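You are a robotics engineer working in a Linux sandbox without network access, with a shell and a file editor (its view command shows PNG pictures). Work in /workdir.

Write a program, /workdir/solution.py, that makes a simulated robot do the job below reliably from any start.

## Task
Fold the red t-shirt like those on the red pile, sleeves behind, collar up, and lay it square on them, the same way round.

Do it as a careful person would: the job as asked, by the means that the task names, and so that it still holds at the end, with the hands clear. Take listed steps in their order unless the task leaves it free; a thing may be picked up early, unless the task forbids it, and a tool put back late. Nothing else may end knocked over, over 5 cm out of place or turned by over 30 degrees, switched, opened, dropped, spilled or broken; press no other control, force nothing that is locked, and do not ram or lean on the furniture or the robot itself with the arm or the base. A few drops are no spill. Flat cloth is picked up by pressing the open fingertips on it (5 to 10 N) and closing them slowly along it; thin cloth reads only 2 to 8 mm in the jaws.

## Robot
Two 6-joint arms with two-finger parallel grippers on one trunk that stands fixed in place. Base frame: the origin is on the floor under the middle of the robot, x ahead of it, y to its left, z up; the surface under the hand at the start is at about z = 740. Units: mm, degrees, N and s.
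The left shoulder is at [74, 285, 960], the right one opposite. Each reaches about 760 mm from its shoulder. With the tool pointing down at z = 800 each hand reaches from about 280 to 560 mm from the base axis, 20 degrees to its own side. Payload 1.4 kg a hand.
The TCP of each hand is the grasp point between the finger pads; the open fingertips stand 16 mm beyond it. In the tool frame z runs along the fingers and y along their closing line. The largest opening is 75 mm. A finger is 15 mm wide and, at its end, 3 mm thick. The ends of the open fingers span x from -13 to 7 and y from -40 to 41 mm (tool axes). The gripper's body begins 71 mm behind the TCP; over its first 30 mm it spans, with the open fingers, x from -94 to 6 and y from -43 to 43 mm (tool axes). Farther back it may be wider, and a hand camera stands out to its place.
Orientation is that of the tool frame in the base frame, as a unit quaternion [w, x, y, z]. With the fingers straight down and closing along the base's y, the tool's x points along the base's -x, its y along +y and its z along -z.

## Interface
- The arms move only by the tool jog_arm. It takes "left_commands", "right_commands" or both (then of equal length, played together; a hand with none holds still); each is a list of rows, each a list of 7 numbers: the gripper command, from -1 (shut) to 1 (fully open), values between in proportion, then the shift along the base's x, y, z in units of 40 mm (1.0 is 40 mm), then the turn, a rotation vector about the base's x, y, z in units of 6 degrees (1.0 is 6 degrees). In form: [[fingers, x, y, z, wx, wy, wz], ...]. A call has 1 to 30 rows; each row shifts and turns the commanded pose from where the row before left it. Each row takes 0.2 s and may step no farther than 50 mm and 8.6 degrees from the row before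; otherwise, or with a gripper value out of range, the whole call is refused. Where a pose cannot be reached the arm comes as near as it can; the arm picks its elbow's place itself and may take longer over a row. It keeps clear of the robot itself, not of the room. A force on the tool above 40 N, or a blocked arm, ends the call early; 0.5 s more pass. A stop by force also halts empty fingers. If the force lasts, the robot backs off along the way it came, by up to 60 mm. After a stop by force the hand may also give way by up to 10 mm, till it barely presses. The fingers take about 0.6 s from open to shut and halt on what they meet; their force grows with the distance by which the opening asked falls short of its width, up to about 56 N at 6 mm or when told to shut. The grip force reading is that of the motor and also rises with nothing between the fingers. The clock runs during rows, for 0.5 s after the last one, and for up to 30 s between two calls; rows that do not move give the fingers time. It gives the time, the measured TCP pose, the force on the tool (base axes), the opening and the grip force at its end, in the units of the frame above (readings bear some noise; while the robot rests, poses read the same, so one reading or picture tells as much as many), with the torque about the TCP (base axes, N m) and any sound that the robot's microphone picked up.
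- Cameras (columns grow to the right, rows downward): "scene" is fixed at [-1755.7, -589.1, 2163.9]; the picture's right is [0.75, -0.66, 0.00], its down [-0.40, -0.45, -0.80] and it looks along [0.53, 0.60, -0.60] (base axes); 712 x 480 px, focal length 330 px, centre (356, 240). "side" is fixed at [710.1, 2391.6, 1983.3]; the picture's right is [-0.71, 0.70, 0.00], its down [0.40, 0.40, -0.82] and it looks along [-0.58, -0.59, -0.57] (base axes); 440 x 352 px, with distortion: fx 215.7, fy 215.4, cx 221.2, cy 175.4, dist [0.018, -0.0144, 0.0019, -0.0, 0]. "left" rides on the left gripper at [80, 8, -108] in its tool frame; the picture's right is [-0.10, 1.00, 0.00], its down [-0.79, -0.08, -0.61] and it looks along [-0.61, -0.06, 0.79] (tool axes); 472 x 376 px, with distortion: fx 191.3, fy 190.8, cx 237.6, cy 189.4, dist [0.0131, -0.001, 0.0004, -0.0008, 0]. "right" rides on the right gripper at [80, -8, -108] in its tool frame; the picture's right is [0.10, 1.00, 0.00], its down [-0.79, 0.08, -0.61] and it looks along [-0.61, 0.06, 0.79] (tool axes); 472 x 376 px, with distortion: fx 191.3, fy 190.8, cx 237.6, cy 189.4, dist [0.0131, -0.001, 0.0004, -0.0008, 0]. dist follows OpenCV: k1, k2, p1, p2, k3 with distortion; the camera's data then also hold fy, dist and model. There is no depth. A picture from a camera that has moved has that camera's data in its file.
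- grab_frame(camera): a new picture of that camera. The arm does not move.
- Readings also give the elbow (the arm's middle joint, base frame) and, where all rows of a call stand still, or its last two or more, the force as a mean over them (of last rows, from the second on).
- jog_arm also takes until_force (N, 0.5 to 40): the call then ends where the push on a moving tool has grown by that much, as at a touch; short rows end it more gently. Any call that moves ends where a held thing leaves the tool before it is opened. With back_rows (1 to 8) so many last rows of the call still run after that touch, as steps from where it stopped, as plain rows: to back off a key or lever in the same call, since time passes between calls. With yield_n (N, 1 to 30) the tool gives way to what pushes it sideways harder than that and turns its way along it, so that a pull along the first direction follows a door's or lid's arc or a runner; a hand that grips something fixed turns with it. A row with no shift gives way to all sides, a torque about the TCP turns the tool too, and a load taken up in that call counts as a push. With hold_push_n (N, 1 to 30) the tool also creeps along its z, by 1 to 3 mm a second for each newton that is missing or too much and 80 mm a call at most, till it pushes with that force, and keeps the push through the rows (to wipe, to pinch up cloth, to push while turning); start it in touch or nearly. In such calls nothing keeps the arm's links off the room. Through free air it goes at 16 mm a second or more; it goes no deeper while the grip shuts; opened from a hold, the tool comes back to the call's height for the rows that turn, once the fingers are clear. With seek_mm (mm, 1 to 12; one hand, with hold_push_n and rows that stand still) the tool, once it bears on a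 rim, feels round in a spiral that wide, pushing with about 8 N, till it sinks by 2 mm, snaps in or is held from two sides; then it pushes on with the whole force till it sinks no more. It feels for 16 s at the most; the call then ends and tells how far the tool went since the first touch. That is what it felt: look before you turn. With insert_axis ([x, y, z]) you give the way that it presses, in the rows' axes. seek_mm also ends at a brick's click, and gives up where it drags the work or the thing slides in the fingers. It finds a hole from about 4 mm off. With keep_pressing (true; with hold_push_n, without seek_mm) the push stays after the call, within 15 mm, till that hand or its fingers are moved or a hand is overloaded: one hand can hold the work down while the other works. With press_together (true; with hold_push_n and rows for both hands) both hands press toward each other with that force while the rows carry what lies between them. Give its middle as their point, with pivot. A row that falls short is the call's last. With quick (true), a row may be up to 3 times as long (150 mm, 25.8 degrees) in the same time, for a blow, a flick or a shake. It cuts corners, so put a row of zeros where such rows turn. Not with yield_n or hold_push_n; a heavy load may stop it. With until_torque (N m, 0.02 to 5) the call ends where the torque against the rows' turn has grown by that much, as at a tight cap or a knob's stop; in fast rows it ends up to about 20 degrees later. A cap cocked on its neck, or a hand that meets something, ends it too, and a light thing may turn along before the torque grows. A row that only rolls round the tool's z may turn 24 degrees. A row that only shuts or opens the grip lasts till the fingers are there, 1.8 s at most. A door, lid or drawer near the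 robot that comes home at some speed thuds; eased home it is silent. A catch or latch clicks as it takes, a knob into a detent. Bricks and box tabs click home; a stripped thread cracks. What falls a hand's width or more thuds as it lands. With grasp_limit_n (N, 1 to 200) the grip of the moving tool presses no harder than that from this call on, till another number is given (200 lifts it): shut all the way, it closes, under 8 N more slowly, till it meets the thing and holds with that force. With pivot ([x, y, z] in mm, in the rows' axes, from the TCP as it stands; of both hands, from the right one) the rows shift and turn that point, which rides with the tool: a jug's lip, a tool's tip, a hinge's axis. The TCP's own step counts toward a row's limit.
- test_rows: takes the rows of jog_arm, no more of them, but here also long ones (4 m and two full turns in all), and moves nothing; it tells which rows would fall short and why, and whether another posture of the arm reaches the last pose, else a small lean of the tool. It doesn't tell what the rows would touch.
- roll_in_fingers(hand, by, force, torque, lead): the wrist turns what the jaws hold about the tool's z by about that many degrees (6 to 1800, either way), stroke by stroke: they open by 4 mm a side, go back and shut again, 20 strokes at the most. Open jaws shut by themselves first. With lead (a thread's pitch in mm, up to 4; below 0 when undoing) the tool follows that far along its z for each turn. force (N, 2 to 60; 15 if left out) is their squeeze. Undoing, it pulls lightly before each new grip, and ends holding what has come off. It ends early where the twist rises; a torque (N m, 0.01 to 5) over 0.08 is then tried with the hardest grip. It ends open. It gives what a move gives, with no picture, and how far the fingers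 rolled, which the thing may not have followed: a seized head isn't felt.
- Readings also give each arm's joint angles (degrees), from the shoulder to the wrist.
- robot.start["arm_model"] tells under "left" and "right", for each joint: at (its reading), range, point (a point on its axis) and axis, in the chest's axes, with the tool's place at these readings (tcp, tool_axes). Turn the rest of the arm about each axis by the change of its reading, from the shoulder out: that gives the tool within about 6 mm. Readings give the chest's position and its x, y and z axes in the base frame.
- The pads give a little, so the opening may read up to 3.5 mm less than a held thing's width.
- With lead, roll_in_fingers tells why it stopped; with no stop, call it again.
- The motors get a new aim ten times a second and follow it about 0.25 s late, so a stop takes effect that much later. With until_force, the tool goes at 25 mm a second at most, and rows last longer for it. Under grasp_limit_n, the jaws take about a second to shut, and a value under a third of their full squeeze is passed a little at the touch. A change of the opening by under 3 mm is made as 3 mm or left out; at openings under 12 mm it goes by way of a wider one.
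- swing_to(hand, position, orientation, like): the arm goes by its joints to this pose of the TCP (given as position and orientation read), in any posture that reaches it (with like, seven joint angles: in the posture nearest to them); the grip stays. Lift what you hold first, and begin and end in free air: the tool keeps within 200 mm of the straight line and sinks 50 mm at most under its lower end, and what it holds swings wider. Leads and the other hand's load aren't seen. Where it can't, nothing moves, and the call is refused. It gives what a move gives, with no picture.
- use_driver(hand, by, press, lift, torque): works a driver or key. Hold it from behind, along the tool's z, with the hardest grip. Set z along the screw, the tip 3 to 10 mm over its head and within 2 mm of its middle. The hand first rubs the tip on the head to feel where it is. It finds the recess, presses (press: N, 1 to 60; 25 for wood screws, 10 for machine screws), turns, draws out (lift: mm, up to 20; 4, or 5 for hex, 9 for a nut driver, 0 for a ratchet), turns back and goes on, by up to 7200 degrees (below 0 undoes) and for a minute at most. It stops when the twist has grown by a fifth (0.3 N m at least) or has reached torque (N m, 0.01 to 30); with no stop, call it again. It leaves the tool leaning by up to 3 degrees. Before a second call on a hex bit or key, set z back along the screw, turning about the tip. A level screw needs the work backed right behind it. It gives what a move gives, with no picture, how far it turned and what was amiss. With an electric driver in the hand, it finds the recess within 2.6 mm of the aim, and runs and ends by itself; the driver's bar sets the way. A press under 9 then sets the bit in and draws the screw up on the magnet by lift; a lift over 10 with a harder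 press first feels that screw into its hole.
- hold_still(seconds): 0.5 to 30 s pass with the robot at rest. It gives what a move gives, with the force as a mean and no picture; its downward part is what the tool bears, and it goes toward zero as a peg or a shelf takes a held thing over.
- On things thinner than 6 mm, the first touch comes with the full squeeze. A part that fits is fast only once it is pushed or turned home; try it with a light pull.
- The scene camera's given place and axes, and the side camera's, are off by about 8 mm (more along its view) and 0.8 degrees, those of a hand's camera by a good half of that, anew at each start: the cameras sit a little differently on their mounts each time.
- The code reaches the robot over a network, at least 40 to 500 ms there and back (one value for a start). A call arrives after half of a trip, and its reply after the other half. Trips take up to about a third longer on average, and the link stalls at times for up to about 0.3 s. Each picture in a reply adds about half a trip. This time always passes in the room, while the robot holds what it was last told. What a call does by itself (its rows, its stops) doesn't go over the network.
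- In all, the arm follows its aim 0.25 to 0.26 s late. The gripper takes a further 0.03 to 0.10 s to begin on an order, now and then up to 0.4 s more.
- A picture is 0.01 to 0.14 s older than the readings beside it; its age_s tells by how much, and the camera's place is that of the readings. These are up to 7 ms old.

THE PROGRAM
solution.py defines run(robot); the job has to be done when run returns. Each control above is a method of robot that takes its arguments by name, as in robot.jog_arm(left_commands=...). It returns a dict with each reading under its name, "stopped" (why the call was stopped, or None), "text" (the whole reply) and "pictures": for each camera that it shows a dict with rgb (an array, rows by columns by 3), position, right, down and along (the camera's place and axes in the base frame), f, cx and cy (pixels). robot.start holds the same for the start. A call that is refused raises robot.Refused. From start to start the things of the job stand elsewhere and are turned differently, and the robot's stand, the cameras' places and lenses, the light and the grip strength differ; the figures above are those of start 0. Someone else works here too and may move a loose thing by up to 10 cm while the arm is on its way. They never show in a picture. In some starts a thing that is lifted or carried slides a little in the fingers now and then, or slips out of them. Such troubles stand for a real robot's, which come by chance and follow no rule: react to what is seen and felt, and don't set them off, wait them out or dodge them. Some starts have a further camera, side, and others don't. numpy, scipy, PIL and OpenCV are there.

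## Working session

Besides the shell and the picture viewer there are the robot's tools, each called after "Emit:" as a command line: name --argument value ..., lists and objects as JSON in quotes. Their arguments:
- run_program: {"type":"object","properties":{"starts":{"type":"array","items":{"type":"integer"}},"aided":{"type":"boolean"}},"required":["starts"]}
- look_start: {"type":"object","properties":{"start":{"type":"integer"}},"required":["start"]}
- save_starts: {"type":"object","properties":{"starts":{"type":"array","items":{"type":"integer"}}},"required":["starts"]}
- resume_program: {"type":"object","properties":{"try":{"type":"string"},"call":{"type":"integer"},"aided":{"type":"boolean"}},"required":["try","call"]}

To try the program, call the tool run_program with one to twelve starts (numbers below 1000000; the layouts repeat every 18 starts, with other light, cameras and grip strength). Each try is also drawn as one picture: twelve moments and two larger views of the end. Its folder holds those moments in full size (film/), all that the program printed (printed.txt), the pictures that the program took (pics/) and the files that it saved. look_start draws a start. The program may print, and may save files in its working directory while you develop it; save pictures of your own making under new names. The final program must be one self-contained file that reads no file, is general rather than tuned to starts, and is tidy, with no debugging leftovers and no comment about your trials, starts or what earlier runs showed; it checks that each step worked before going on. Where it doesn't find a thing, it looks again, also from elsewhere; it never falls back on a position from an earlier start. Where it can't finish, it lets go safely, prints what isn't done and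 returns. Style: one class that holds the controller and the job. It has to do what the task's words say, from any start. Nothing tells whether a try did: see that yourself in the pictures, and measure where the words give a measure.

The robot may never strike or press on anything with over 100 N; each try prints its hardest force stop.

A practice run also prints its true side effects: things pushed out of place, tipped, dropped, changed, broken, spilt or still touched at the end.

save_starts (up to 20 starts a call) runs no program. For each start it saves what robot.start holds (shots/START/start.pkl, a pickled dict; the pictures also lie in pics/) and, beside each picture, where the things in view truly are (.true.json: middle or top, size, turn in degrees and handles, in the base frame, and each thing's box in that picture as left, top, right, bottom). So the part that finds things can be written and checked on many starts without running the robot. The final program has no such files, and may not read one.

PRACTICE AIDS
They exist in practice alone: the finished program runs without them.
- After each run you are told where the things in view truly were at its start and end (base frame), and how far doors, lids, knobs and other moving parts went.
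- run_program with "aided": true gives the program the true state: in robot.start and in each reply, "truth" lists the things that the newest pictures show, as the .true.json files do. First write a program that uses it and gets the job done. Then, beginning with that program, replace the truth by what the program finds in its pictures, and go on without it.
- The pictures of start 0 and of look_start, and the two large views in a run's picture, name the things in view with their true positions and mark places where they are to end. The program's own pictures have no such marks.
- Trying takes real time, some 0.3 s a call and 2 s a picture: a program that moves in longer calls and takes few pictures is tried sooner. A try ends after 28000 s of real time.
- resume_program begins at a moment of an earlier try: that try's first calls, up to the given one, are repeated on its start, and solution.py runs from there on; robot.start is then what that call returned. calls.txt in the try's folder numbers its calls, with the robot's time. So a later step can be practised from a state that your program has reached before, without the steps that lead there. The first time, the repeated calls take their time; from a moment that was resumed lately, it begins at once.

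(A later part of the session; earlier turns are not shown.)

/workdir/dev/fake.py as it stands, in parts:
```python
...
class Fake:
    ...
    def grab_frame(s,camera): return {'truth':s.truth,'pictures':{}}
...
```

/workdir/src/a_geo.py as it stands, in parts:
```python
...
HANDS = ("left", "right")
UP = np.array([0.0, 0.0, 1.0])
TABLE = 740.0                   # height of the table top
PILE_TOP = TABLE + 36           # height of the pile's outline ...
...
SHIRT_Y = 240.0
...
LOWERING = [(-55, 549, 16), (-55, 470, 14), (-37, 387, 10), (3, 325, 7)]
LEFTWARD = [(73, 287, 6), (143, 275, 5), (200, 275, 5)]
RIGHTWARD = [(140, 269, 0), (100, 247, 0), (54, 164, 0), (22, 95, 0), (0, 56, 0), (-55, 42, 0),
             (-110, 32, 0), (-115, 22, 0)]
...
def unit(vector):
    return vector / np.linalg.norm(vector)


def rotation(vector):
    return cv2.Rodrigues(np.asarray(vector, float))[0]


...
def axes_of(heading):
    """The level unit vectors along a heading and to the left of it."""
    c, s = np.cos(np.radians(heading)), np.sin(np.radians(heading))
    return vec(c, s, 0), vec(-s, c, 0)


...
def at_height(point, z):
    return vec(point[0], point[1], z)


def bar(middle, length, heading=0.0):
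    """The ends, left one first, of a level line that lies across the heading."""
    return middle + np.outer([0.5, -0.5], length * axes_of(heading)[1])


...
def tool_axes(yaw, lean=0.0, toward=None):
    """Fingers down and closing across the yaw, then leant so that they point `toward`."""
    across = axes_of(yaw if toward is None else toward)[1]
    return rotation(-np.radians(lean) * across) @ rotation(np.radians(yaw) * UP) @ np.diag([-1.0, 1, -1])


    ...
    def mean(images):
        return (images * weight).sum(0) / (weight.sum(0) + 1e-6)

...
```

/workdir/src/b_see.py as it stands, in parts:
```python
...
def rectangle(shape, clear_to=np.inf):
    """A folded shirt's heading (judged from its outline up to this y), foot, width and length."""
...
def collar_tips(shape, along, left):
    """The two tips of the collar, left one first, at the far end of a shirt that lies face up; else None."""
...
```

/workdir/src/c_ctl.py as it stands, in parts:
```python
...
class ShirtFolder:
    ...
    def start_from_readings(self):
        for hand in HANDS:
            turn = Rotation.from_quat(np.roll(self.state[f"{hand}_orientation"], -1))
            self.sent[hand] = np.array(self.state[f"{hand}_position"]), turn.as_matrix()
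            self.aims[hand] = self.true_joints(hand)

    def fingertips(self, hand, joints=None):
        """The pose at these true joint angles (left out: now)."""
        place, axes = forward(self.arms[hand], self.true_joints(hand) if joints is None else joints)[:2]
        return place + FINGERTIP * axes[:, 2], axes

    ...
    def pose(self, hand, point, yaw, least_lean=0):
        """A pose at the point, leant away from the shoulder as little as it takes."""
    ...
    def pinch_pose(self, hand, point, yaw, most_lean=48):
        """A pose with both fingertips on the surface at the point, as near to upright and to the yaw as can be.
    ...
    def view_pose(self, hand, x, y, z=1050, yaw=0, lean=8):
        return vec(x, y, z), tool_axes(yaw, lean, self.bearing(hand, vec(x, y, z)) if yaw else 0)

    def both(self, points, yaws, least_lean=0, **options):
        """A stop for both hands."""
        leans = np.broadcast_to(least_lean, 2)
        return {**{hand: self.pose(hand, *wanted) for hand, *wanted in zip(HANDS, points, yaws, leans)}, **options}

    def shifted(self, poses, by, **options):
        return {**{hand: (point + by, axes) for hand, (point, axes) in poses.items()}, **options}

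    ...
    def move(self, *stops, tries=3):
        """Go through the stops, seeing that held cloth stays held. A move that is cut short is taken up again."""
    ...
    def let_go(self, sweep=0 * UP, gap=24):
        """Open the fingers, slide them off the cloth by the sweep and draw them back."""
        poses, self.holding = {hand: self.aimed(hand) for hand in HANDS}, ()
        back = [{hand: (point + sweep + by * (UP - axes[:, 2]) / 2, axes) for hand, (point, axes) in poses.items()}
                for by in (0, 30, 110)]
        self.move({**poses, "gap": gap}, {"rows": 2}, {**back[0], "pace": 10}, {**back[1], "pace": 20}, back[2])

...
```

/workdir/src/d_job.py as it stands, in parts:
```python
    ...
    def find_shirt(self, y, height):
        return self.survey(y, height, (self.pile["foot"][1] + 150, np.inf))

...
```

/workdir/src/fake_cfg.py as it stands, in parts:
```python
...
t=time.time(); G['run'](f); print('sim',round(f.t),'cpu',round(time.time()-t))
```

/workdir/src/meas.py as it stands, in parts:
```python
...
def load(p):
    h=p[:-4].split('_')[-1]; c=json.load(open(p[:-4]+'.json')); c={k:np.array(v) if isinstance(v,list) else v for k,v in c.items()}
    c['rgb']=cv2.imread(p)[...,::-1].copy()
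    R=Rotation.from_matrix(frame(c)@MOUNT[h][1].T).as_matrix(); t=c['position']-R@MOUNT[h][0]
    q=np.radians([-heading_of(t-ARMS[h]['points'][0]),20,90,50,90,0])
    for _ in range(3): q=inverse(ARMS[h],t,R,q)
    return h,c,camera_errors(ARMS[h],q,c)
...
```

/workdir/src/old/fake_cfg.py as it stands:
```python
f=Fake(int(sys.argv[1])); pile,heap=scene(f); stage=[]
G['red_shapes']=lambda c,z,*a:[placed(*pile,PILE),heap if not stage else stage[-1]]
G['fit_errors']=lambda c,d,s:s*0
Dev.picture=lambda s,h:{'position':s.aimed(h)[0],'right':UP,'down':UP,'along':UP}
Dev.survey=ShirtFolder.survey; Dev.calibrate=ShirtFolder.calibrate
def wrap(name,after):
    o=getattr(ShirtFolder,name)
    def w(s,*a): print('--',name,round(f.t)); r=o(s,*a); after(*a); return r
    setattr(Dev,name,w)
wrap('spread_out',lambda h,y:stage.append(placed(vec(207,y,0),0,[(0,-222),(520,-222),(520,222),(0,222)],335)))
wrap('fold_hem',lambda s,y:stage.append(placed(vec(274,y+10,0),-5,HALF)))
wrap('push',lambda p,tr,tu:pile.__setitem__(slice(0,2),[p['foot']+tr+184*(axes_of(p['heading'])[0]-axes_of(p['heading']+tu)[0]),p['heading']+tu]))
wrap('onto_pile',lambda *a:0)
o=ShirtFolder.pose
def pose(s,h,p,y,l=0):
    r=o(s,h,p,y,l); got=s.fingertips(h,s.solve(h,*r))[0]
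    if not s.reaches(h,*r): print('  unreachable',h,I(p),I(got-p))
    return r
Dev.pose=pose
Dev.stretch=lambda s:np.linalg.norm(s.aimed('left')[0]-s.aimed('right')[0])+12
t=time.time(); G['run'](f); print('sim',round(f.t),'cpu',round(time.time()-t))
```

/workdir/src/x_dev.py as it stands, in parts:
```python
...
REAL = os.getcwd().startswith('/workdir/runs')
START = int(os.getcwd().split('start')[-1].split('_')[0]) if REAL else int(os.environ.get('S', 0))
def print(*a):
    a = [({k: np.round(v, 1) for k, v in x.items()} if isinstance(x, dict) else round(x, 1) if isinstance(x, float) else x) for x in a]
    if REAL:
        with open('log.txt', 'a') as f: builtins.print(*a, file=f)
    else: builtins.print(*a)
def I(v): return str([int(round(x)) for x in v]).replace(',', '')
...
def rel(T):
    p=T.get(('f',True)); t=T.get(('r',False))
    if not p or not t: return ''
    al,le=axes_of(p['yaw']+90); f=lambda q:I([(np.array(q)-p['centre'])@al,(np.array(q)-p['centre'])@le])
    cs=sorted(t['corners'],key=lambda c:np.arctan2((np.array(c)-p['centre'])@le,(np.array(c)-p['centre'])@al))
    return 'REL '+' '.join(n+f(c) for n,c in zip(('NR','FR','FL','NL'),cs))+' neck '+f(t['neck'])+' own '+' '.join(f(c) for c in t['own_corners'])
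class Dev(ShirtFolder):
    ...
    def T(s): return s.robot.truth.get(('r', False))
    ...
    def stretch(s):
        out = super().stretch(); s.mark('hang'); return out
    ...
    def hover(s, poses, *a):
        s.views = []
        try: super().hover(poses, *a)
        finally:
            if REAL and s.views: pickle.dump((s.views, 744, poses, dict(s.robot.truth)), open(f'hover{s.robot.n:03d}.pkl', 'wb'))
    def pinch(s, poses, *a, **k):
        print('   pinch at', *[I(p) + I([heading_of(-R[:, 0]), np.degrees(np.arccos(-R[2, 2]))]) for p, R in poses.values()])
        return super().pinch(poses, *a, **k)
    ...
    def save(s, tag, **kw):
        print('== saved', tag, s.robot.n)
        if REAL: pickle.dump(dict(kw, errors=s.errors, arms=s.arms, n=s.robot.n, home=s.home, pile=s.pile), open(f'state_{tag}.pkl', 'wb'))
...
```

View /workdir/v/a.png

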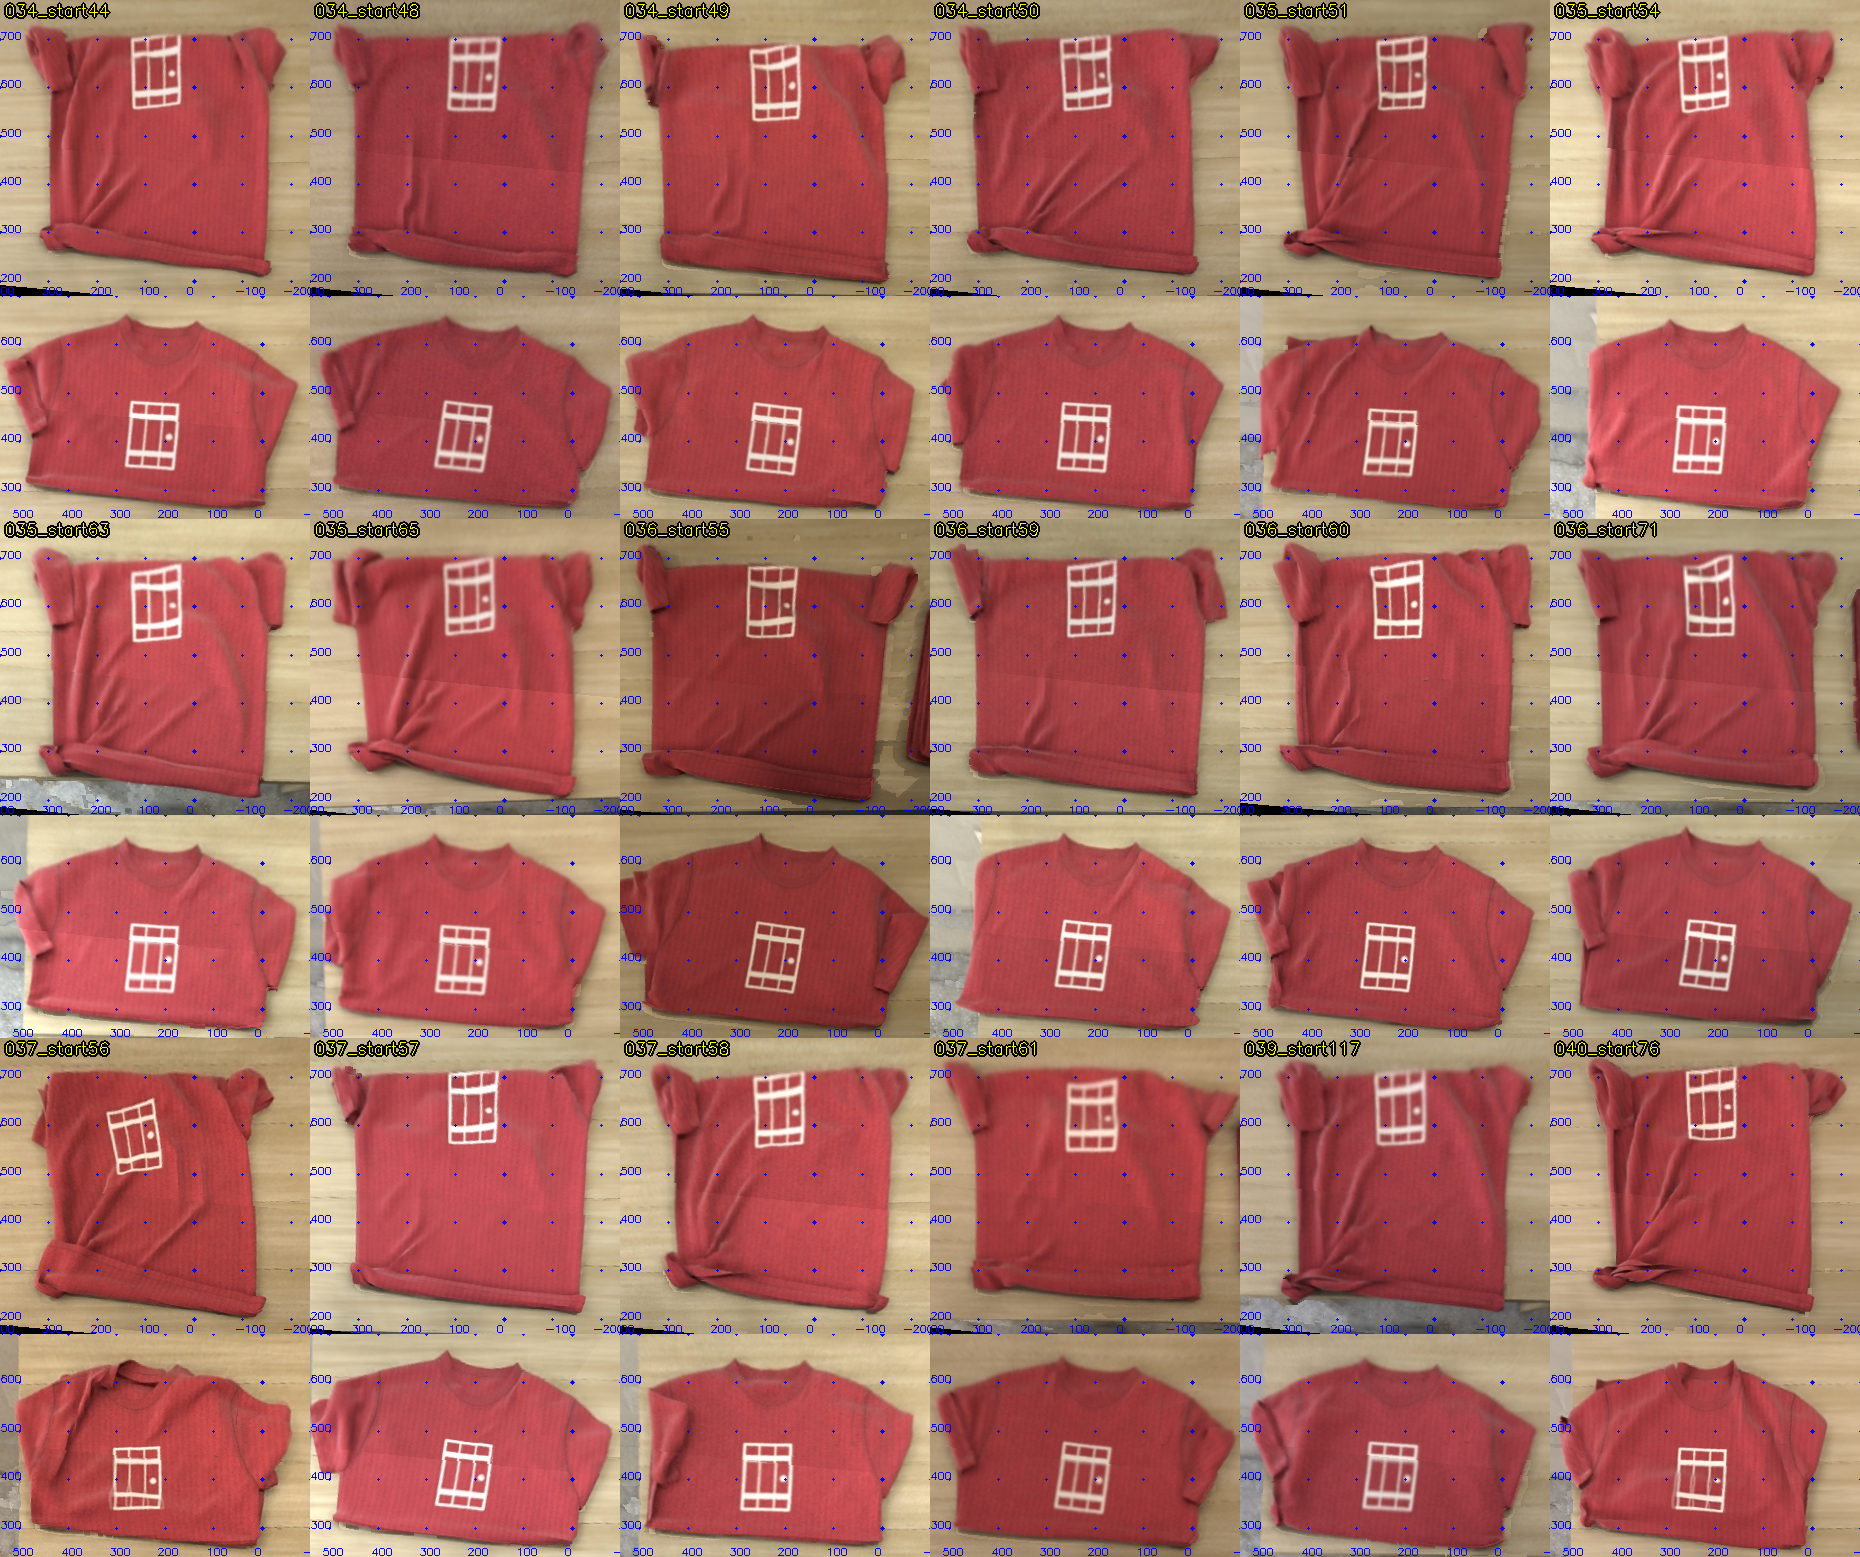

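```bash
cd /workdir/src; grep -h "saved T1" ../runs/040_start76/log.txt ../runs/037_start56/log.txt; cat > y_cfg.py <<'EOF'
RESUME = None
TEST = None
def configure(d): pass
VAR = {0: ([0]*8, [0]*8), 1: ([15, 30, 30, 15, 0, 0, 0, 0], [0]*8), 2: ([10, 25, 35, 35, 35, 20, 4, 0], [0]*8), 3: ([0]*8, [10, 25, 30, 25, 15, 10, 0, 0])}
def cyc(self, inset):
        heading, foot = self.pile["heading"], at_height(self.pile["foot"], PILE_TOP + 6)
        along, left = axes_of(heading)
        yaws = (heading + 5, heading)
        held = np.array([self.fingertips(hand)[0] for hand in HANDS])
        span, pull = np.linalg.norm(held[1] - held[0]), 0
        def line(aside, height, twist, roll=0, ahead=0, tilt=0):
            middle = foot + (inset + 2 + span / 2 + 0.06 * height + ahead) * along + aside * left + height * UP
            inward = unit(roll * left - (1 - roll) * UP)
            return bar(middle, span + pull, heading - twist + 90) + np.outer([0, 5], inward) + np.outer([tilt, 0], UP) + np.outer([tilt ** 2 / 2 / span, 0], along)
        def low(aside, height, twist, roll=0, ahead=0, tilt=0):
            near, far = line(aside, height, twist, roll, ahead, tilt)
            axes = rotation(np.radians(55 * roll) * along) @ tool_axes(heading, 20 - 8 * roll)
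            return {"left": self.pose("left", near, yaws[0], 45), "right": (far, axes), "pace": 25 if height > 80 else 15}
        def P(q): q = np.array(q) - foot; return I([q @ along, q @ left, q[2]])
        def tr(tag):
            if not REAL: return
            self.robot.grab_frame(camera='scene')
            print('   T', tag, 'hands', *[P(self.fingertips(h)[0]) for h in HANDS], 'neck', P(self.T['neck']), 'hemL', P(self.T['own_corners'][0]), 'hemR', P(self.T['own_corners'][1]), 'slvR', P(self.T['own_corners'][2]), 'slvL', P(self.T['own_corners'][3]), 'mid', P(self.T['centre']), self.T['top_z'], rel(self.robot.truth).split('neck')[0])
        self.move(self.both(held + [0, 20, 150], (heading + 5, heading + 25), (0, 35)),
                  self.both(line(310, 400, 10), (heading + 5, heading + 15)), self.both(line(170, 555, 16), yaws))
        span, pull = self.stretch(), 12
        print('   inset', inset, 'span', span)
        high = [self.both(line(*place), yaws, (lean, 0), pace=25) for place, lean in zip(LOWERING, (0, 0, 0, 45))]
        order = (0, 3, 1, 2) if START % 2 else (0, 3, 2, 1)
        for k in order:
            right = [low(*place, np.clip((145 - place[0]) / 200, 0, 1), a, t) for place, a, t in zip(RIGHTWARD, *VAR[k])]
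            self.move(high[0], {"rows": 2}, *high[1:], *[low(*place) for place in LEFTWARD], {"rows": 3})
            self.move(*right)
            tr(f'{k} down')
            if k == 0:
                self.move(low(-108, 95, 0, 1), {"rows": 2}); tr('0 up'); self.move(right[-1], {"rows": 2}); tr('0 again')
            if k != order[-1]: self.move(low(-100, 100, 0, 0.8), low(0, 250, 3, 0), high[3], high[2], high[1])
        self.let_go(-14 * left, 16); self.save('laid')
Dev.fold_onto_pile = cyc
Dev.return_pile = lambda s: None
def smooth(self, shirt):
    heading = rectangle(shirt)["heading"]
    along, left = axes_of(heading)
    poses = {"right": self.pinch_pose("right", at_height(shirt["print"].mean(0), TABLE) + 140 * along - 185 * left, heading)}
    self.move({"left": self.view_pose("left", 280, 330, 950)})
    self.hover(poses, 26, (shirt, TABLE + 10))
    self.pinch(poses)
    self.move(self.shifted(poses, 10 * UP, pace=15), self.shifted(poses, 10 * UP - 40 * left + 8 * along, pace=10), {"rows": 2})
    self.let_go()
RES = {76: '040', 56: '037'}
old_run = run
def run(robot):
    if START not in RES: return old_run(robot)
    st = pickle.load(open(f'/workdir/runs/{RES[START]}_start{START}/state_T1.pkl', 'rb'))
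    if 'arm_model' not in robot.start: robot.start['arm_model'] = pickle.load(open(f'/workdir/shots/{START % 18}/start.pkl', 'rb'))['arm_model']
    d = Dev(robot)
    try:
        d.errors, d.arms, d.robot.n = st['errors'], st['arms'], st['n']; d.start_from_readings(); d.home, d.pile = st['home'], st['pile']
        for k in range(3):
            sh = d.find_shirt(SHIRT_Y, TABLE + 10); t = collar_tips(sh, *axes_of(rectangle(sh)['heading']))
            print('   tips', t, None if t is None else np.linalg.norm(t[0] - t[1]))
            if k < 2: smooth(d, sh)
    except Exception: print(traceback.format_exc())
EOF
sh ../mk; python3 fake.py 2 | tail -8
```

```text
== saved T1 56
== saved T1 58
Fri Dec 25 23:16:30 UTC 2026
   tool z [  0.6   8.7 -99.6] gap 64.0 from [ 415.1 -506.   741.1] reach 1111111
-- pinch_side 140
[13: arm 185 body 155 table 95 dq 24] [278 330 966] [523 98 827]
   pinch at [533 97 744][-5 39]
   pinch at [274 108 740][0 0]
-- fold_onto_pile 157
[8: arm 510 body 166 table 192 dq 23] [258 330 1016] [254 -301 1046]
sim 187 cpu 22
```

Emit:
resume_program --try "040_start76" --call 56 --aided true

```text
start 76: the program ran to its end; ended at 156 s after 17 calls; force stops 0; side effects: shirt is still touched; picture: runs/041_start76/film.png
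truly, at the start (base frame, mm): red t-shirt middle [418.0, -73.0, 756.0], its own corners (two of the hem, then the upper outer ends) [[475.0, 313.0, 743.0], [561.0, -46.0, 742.0], [541.0, -174.0, 741.0], [461.0, -233.0, 741.0]], the middle of its top edge [246.0, -242.0, 746.0], 33% lying open; folded red t-shirt middle [417.0, -497.0, 769.0], turned -99.0 degrees; folded red t-shirt middle [421.0, -495.0, 749.0], turned -102.0 degrees
truly, at the end (base frame, mm): red t-shirt middle [454.0, 241.0, 748.0], its own corners (two of the hem, then the upper outer ends) [[609.0, 432.0, 742.0], [534.0, 40.0, 741.0], [520.0, 42.0, 746.0], [541.0, 522.0, 732.0]], the middle of its top edge [643.0, 239.0, 747.0], 48% lying open
```

Emit:
run_program --starts '[77,75,95,49]' --aided true

```text
start 77: the program ran to its end; ended at 333 s after 167 calls; force stops 0; side effects: shirt pile was pushed out of place; picture: runs/042_start77/film.png
truly, at the start (base frame, mm): red t-shirt middle [408.0, -116.0, 756.0], its own corners (two of the hem, then the upper outer ends) [[370.0, 272.0, 743.0], [540.0, -55.0, 742.0], [551.0, -184.0, 741.0], [488.0, -261.0, 741.0]], the middle of its top edge [281.0, -321.0, 746.0], 33% lying open; folded red t-shirt middle [413.0, -582.0, 769.0], turned -82.0 degrees; folded red t-shirt middle [416.0, -570.0, 749.0], turned -84.0 degrees
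truly, at the end (base frame, mm): red t-shirt middle [482.0, -205.0, 792.0], its own corners (two of the hem, then the upper outer ends) [[592.0, -201.0, 785.0], [543.0, -296.0, 800.0], [560.0, -178.0, 800.0], [559.0, -270.0, 783.0]], the middle of its top edge [658.0, -228.0, 781.0], 29% lying open; folded red t-shirt middle [478.0, -195.0, 769.0], turned -95.0 degrees; folded red t-shirt middle [476.0, -199.0, 749.0], turned -94.0 degrees

start 75: the program ran to its end; ended at 398 s after 152 calls; force stops 0; side effects: shirt pile was pushed out of place; picture: runs/042_start75/film.png
truly, at the start (base frame, mm): red t-shirt middle [391.0, 7.0, 756.0], its own corners (two of the hem, then the upper outer ends) [[357.0, 395.0, 743.0], [524.0, 67.0, 742.0], [534.0, -62.0, 741.0], [470.0, -138.0, 741.0]], the middle of its top edge [263.0, -197.0, 746.0], 32% lying open
truly, at the end (base frame, mm): red t-shirt middle [481.0, -196.0, 794.0], its own corners (two of the hem, then the upper outer ends) [[540.0, -244.0, 790.0], [575.0, -265.0, 789.0], [567.0, -175.0, 796.0], [572.0, -261.0, 783.0]], the middle of its top edge [665.0, -211.0, 776.0], 29% lying open; folded red t-shirt middle [477.0, -199.0, 769.0], turned -94.0 degrees; folded red t-shirt middle [480.0, -204.0, 749.0], turned -95.0 degrees

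start 95: the program ran to its end; ended at 332 s after 165 calls; force stops 0; side effects: shirt pile was pushed out of place; picture: runs/042_start95/film.png
truly, at the start (base frame, mm): red t-shirt middle [408.0, -116.0, 756.0], its own corners (two of the hem, then the upper outer ends) [[370.0, 272.0, 743.0], [540.0, -55.0, 742.0], [551.0, -184.0, 741.0], [488.0, -261.0, 741.0]], the middle of its top edge [281.0, -321.0, 746.0], 33% lying open; folded red t-shirt middle [413.0, -582.0, 769.0], turned -82.0 degrees; folded red t-shirt middle [416.0, -570.0, 749.0], turned -84.0 degrees
truly, at the end (base frame, mm): red t-shirt middle [474.0, -214.0, 792.0], its own corners (two of the hem, then the upper outer ends) [[559.0, -247.0, 787.0], [569.0, -283.0, 799.0], [545.0, -198.0, 805.0], [558.0, -281.0, 780.0]], the middle of its top edge [621.0, -221.0, 781.0], 27% lying open; folded red t-shirt middle [471.0, -208.0, 769.0], turned -95.0 degrees; folded red t-shirt middle [472.0, -212.0, 749.0], turned -95.0 degrees

start 49: the program ran to its end; ended at 330 s after 152 calls; force stops 0; side effects: shirt pile was pushed out of place; picture: runs/042_start49/film.png
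truly, at the start (base frame, mm): red t-shirt middle [424.0, 45.0, 756.0], its own corners (two of the hem, then the upper outer ends) [[479.0, 431.0, 743.0], [567.0, 73.0, 742.0], [548.0, -55.0, 741.0], [468.0, -114.0, 741.0]], the middle of its top edge [253.0, -125.0, 746.0], 33% lying open; folded red t-shirt middle [451.0, -434.0, 769.0], turned -86.0 degrees; folded red t-shirt middle [454.0, -427.0, 749.0], turned -89.0 degrees
truly, at the end (base frame, mm): red t-shirt middle [475.0, -191.0, 793.0], its own corners (two of the hem, then the upper outer ends) [[588.0, -168.0, 786.0], [573.0, -245.0, 797.0], [555.0, -146.0, 801.0], [554.0, -243.0, 780.0]], the middle of its top edge [628.0, -214.0, 781.0], 28% lying open; folded red t-shirt middle [475.0, -197.0, 769.0], turned -94.0 degrees; folded red t-shirt middle [478.0, -202.0, 749.0], turned -95.0 degrees
```

```bash
cd /workdir/src; cat ../runs/041_start76/log.txt | cut -c1-250; for s in 75 77 95 49; do echo == $s; grep -h "axis\|inset\|^   T \|LAY\|^   REL\|MISH" ../runs/042_start$s/log.txt | cut -c1-260; done; python3 meas.py 042
```

```text
   view063 halved {'heading': -5.7, 'foot': array([279.3, 259.8,   0. ]), 'width': 485.4, 'length': 368.3} [643 239 748][609 432 742] [532 38 742] [517 43 752] [541 522 732] open 0.48 top 774.0 ('[417 -497 769]', -9.0) ('[421 -495 749]', -12.0)
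   tips [[631.1 292.7]
 [639.9 164.2]] 128.8
   pinch at [516 26 742][-6 18]
#68 20s t142.5 r[516 27 747] e[-1 1 17] w24.3
#69 32s t145.3 r[519 29 746] e[3 3 19] w0.0
#70 45s t147.5 r[521 32 747] e[4 6 16] w25.5
#71 60s t150.2 r[522 32 746] e[5 6 25] w0.0
#72 73s t152.3 r[523 34 746] e[6 8 16] w25.6
#73 93s t155.5 r[525 34 745] e[8 8 30] w0.0
Traceback (most recent call last):
  File "solution.py", line 1179, in run
    if k < 2: smooth(d, sh)
              ~~~~~~^^^^^^^
  File "solution.py", line 1164, in smooth
    self.pinch(poses)
    ~~~~~~~~~~^^^^^^^
  File "solution.py", line 1087, in pinch
    return super().pinch(poses, *a, **k)
           ~~~~~~~~~~~~~^^^^^^^^^^^^^^^^
  File "solution.py", line 711, in pinch
    raise RuntimeError("the fingers did not get hold of the cloth")
RuntimeError: the fingers did not get hold of the cloth

== 75
 [637.9 146.4]] axis -1.7 weft -3.0 warp -5.0
   inset 11.3 span 269.3
   T 0 down hands [13 -110 29] [293 -110 31] neck [356 5 -1] hemL [314 53 17] hemR [285 -55 14] slvR [252 46 13] slvL [284 -17 -2] mid [186 9 13] 840.0 REL NR[-170 -116] FR[165 -121] FL[193 139] NL[-160 132] 
   T 0 up hands [15 -105 94] [297 -103 97] neck [354 -16 9] hemL [316 43 14] hemR [285 -66 47] slvR [241 13 10] slvL [284 -17 -1] mid [187 -3 31] 905.0 REL NR[-171 -115] FR[168 -119] FL[193 124] NL[-156 118] 
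   T 0 again hands [13 -116 35] [296 -109 36] neck [354 -15 -1] hemL [316 42 11] hemR [287 -76 7] slvR [241 13 7] slvL [284 -17 -2] mid [187 -5 12] 846.0 REL NR[-162 -141] FR[168 -122] FL[193 124] NL[-156 118] 
   T 3 down hands [13 -110 29] [294 -109 33] neck [348 7 -1] hemL [308 20 10] hemR [280 -56 14] slvR [234 49 14] slvL [291 -55 -1] mid [186 4 12] 841.0 REL NR[-170 -116] FR[163 -121] FL[199 136] NL[-155 124] 
   T 1 down hands [13 -110 29] [294 -109 32] neck [361 1 -1] hemL [294 2 4] hemR [287 -49 12] slvR [254 44 9] slvL [286 -53 0] mid [189 5 13] 841.0 REL NR[-180 -109] FR[160 -125] FL[200 136] NL[-145 137] 
   T 2 down hands [16 -109 29] [295 -110 34] neck [361 3 4] hemL [248 -37 8] hemR [283 -55 8] slvR [268 35 15] slvL [281 -51 1] mid [184 7 14] 842.0 REL NR[-177 -108] FR[158 -126] FL[197 132] NL[-173 106] 
   REL NR[-170 -125] FR[151 -138] FL[197 133] NL[-172 108] neck [188 1] own [66 -40] [102 -59] [88 30] [99 -55]
== 77
 [625.2 106.8]] axis -9.2 weft -6.5 warp -8.0
   inset 26.3 span 253.4
   T 0 down hands [31 -114 23] [291 -110 23] neck [327 12 -1] hemL [292 14 0] hemR [259 -82 28] slvR [232 45 10] slvL [254 -41 -2] mid [177 2 13] 832.0 REL NR[-158 -128] FR[165 -111] FL[168 135] NL[-164 125] 
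   T 0 up hands [31 -108 82] [293 -105 88] neck [338 -12 6] hemL [292 14 0] hemR [260 -80 79] slvR [233 29 13] slvL [254 -41 -2] mid [178 -6 29] 895.0 REL NR[-162 -125] FR[163 -122] FL[162 130] NL[-162 118] 
   T 0 again hands [30 -118 26] [290 -110 22] neck [337 -12 -1] hemL [292 14 0] hemR [256 -83 24] slvR [233 29 13] slvL [254 -41 -2] mid [177 -8 12] 833.0 REL NR[-160 -134] FR[164 -116] FL[162 130] NL[-163 118] 
   T 3 down hands [30 -112 23] [290 -109 22] neck [328 11 -1] hemL [292 13 1] hemR [254 -80 27] slvR [232 51 14] slvL [252 -52 6] mid [177 4 12] 830.0 REL NR[-160 -126] FR[167 -112] FL[168 130] NL[-161 127] 
   T 1 down hands [32 -112 24] [295 -111 28] neck [327 12 -1] hemL [300 21 2] hemR [251 -82 27] slvR [267 32 15] slvL [261 -56 1] mid [186 2 12] 834.0 REL NR[-158 -126] FR[165 -117] FL[180 133] NL[-154 127] 
   T 2 down hands [35 -113 24] [292 -109 21] neck [353 -4 3] hemL [298 13 3] hemR [248 -78 19] slvR [262 35 22] slvL [270 -59 0] mid [188 2 12] 829.0 REL NR[-154 -124] FR[160 -118] FL[176 133] NL[-160 118] 
   REL NR[-159 -136] FR[159 -145] FL[176 131] NL[-159 119] neck [182 -17] own [114 4] [74 -95] [80 24] [87 -68]
== 95
 [635.7 121.6]] axis -7.7 weft -6.0 warp -8.5
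   inset 23.7 span 250.8
   T 0 down hands [28 -112 25] [284 -108 22] neck [321 15 1] hemL [283 4 6] hemR [266 -66 9] slvR [224 39 11] slvL [268 -40 -2] mid [174 4 11] 825.0 REL NR[-160 -126] FR[165 -103] FL[184 137] NL[-177 101] 
   T 0 up hands [29 -105 87] [288 -105 86] neck [337 -10 0] hemL [282 3 6] hemR [270 -81 40] slvR [227 31 11] slvL [268 -40 -2] mid [175 -8 25] 884.0 REL NR[-170 -116] FR[163 -126] FL[178 127] NL[-169 99] 
   T 0 again hands [25 -115 27] [284 -110 24] neck [337 -12 0] hemL [282 3 6] hemR [268 -85 2] slvR [227 31 11] slvL [268 -40 -2] mid [174 -10 11] 830.0 REL NR[-161 -137] FR[155 -122] FL[178 127] NL[-170 99] 
   T 3 down hands [27 -112 24] [282 -108 20] neck [322 14 1] hemL [289 7 8] hemR [272 -55 13] slvR [213 64 7] slvL [269 -68 -2] mid [174 3 11] 824.0 REL NR[-169 -117] FR[164 -97] FL[188 134] NL[-164 110] 
   T 1 down hands [27 -111 24] [283 -106 21] neck [334 9 -1] hemL [277 -6 11] hemR [279 -56 17] slvR [248 40 15] slvL [269 -65 -2] mid [179 2 12] 824.0 REL NR[-168 -117] FR[165 -99] FL[196 120] NL[-158 118] 
   T 2 down hands [29 -110 23] [283 -107 19] neck [331 6 -1] hemL [270 -24 5] hemR [282 -60 15] slvR [252 23 23] slvL [272 -58 -2] mid [181 1 11] 823.0 REL NR[-166 -116] FR[165 -107] FL[193 125] NL[-155 120] 
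   REL NR[-161 -137] FR[166 -107] FL[193 124] NL[-155 122] neck [151 0] own [91 -31] [104 -66] [73 16] [93 -65]
== 49
 [637.9 142. ]] axis -3.0 weft -1.0 warp -2.5
   inset 13.1 span 257.1
   T 0 down hands [15 -111 19] [277 -108 22] neck [347 -13 6] hemL [301 37 3] hemR [267 -32 19] slvR [235 38 10] slvL [244 -28 -2] mid [172 11 13] 828.0 REL NR[-170 -118] FR[150 -108] FL[170 143] NL[-153 142] 
   T 0 up hands [18 -106 88] [283 -106 89] neck [348 -33 20] hemL [301 37 3] hemR [272 -57 25] slvR [238 15 5] slvL [245 -28 -2] mid [175 -7 28] 895.0 REL NR[-168 -116] FR[174 -100] FL[167 133] NL[-152 129] 
   T 0 again hands [17 -116 28] [281 -112 23] neck [344 -34 1] hemL [301 37 2] hemR [272 -61 14] slvR [238 15 4] slvL [244 -28 -2] mid [174 -8 12] 832.0 REL NR[-170 -126] FR[148 -128] FL[167 134] NL[-160 123] 
   T 3 down hands [18 -113 21] [277 -112 22] neck [313 3 1] hemL [302 37 7] hemR [266 -28 18] slvR [226 63 12] slvL [250 -37 0] mid [172 9 13] 827.0 REL NR[-168 -121] FR[143 -114] FL[167 132] NL[-163 131] 
   T 1 down hands [18 -110 21] [280 -110 22] neck [318 4 0] hemL [287 38 6] hemR [276 -23 17] slvR [250 60 22] slvL [253 -38 1] mid [178 10 13] 827.0 REL NR[-166 -118] FR[139 -120] FL[175 132] NL[-163 134] 
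   T 2 down hands [18 -110 21] [280 -113 21] neck [333 -5 0] hemL [290 40 4] hemR [280 -40 16] slvR [255 59 19] slvL [262 -37 -2] mid [179 8 12] 827.0 REL NR[-164 -117] FR[177 -95] FL[173 134] NL[-168 129] 
   REL NR[-168 -121] FR[179 -96] FL[173 134] NL[-168 130] neck [154 -6] own [111 37] [101 -41] [76 56] [82 -40]
042_start49  135  145  139  139  138  136 | -135 -134 -137 -138 -143 -138 |  359  363  342  348  340 |  146   -6  288
        pile  207  211  216  220  135  134 | -136 -135 -134 -137 -137 -137 |  323  338  330  340  325 |  112    0  358 [ 297.8 -186. ] -4.3
042_start75  132  135  134  135  136  134 | -135 -134 -138 -139 -145 -149 |  342  345  339  353  330 |  168    9  285
        pile  211  215  219  224  227  136 | -135 -135 -134 -135 -134 -135 |  320  337  327  339  324 |  112    0  362 [ 296.7 -189.7] -4.3
042_start77  132  128  129  128  128  128 | -135 -142 -144 -144 -154 -160 |  351  357  347  355  345 |  163   -3  292
        pile  210  215  220  225  136  135 | -134 -134 -134 -136 -136 -136 |  329  342  335  344  331 |  117    0  362 [ 295.4 -188.3] -5.0
042_start95  131  127  127  125  124  122 | -138 -138 -136 -132 -135 -129 |  339  353  348  342  327 |  162    5  268
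        pile  220  225  231  237  240  135 | -134 -133 -133 -135 -134 -135 |  325  340  331  343  327 |  113    0  375 [ 292.6 -198. ] -5.5
```

View /workdir/v/a.png

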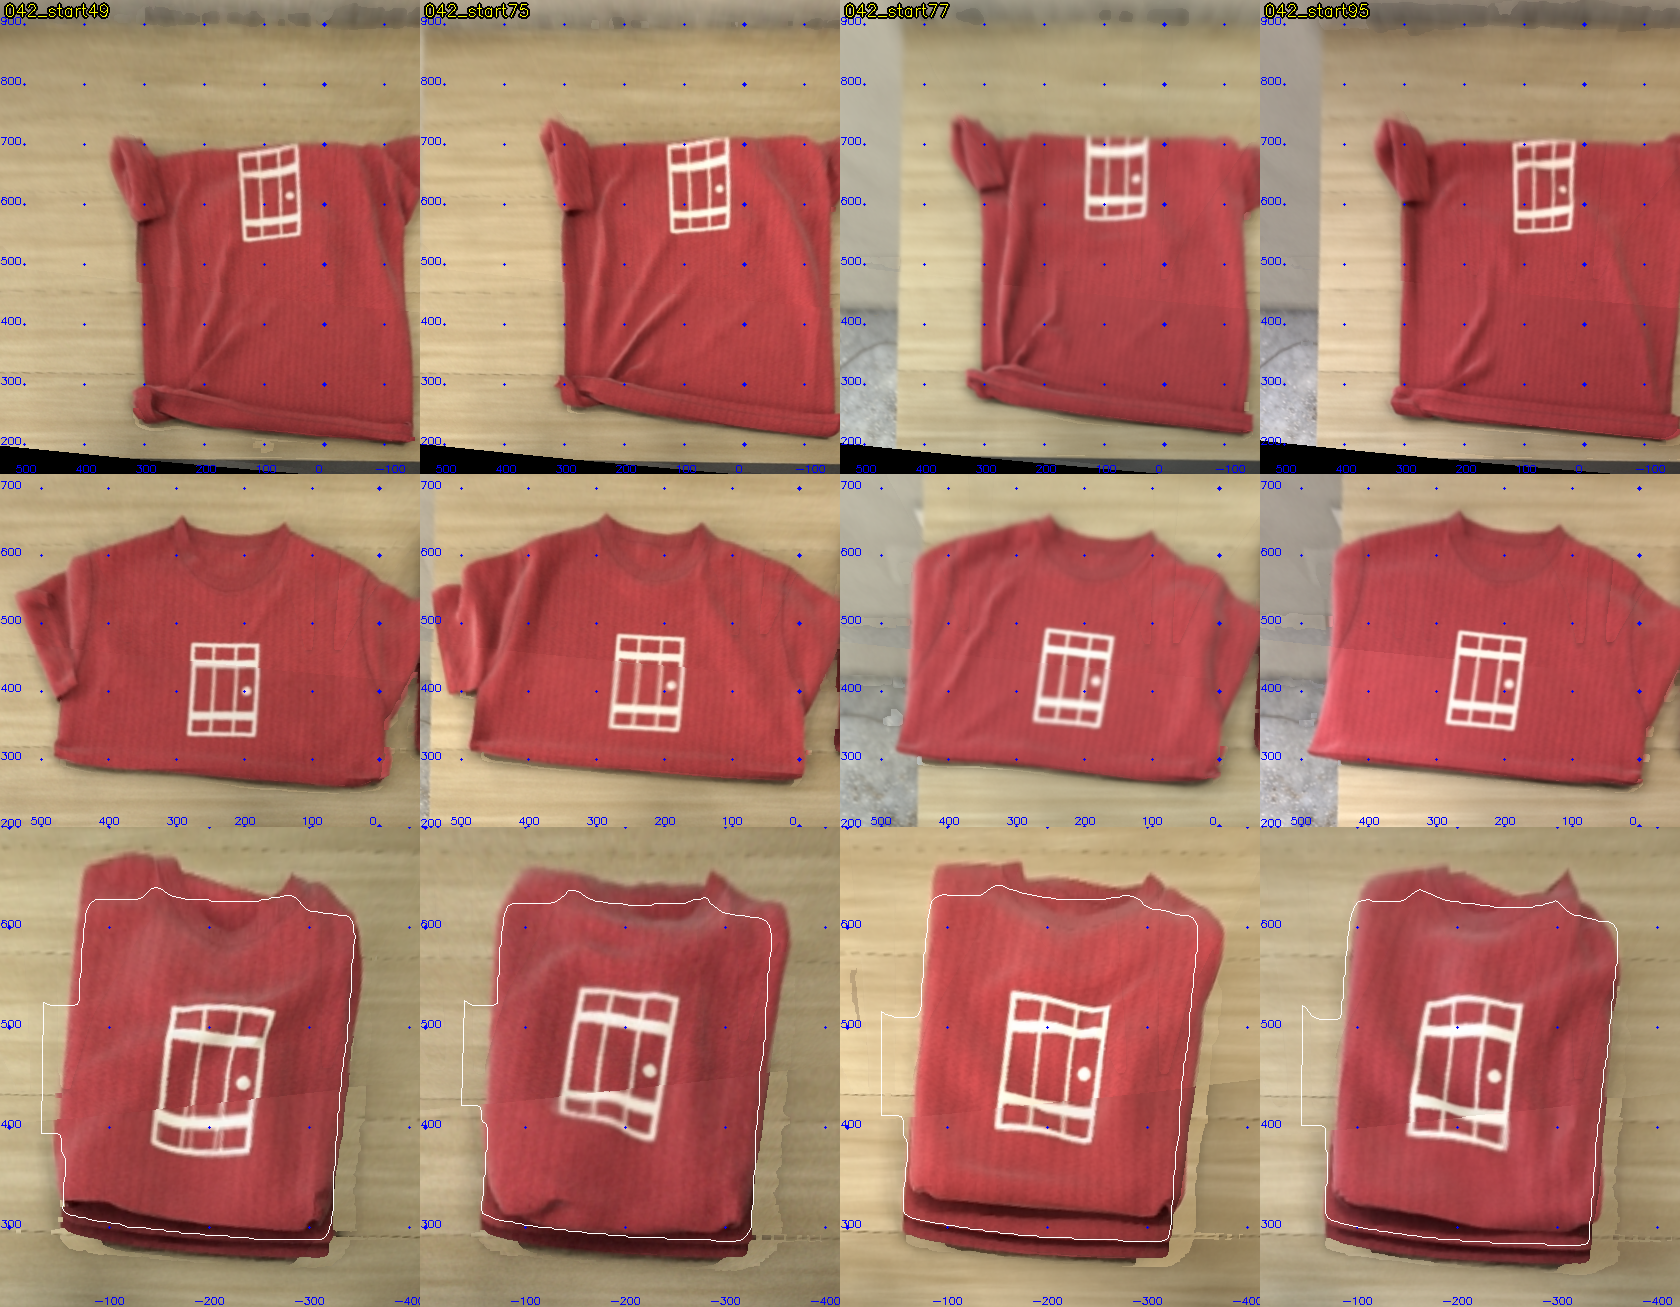

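```bash
cd /workdir; ls; ls src; cat mkfinal; wc -l src/*.py
```

```text
dev
mk
mkfinal
pics
runs
shots
solution.py
src
start0
v
a_geo.py
b_see.py
c_ctl.py
col.py
corr.py
d_job.py
dv.py
e_run.py
ev.py
fake.py
fake_cfg.py
fin.py
last.py
meas.py
old
print_lines.txt
prof.py
raw.py
reg.py
rep.sh
show.py
st.py
t1.py
t10.py
t11.py
t12.py
t13.py
t14.py
t2.py
t3.py
t4.py
t5.py
t6.py
t7.py
t8.py
t9.py
t_cal.py
undefined.py
x_dev.py
y_cfg.py
y_full.py
y_look.py
y_plain.py
y_push.py
zoom.py
cd /workdir/src; cat a_geo.py b_see.py c_ctl.py d_job.py e_run.py > ../solution.py; date
  258 src/a_geo.py
  206 src/b_see.py
  277 src/c_ctl.py
   15 src/col.py
   19 src/corr.py
  266 src/d_job.py
   23 src/dv.py
    4 src/e_run.py
   17 src/ev.py
   56 src/fake.py
   22 src/fake_cfg.py
   11 src/fin.py
   10 src/last.py
   61 src/meas.py
   20 src/prof.py
    7 src/raw.py
   22 src/reg.py
   17 src/show.py
    4 src/st.py
   14 src/t1.py
   10 src/t10.py
   14 src/t11.py
    9 src/t12.py
   11 src/t13.py
   22 src/t14.py
   27 src/t2.py
    7 src/t3.py
   17 src/t4.py
   16 src/t5.py
   16 src/t6.py
   12 src/t7.py
   15 src/t8.py
   10 src/t9.py
   16 src/t_cal.py
   23 src/undefined.py
  110 src/x_dev.py
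   63 src/y_cfg.py
    3 src/y_full.py
    4 src/y_look.py
    3 src/y_plain.py
   12 src/y_push.py
   16 src/zoom.py
 1765 total
```

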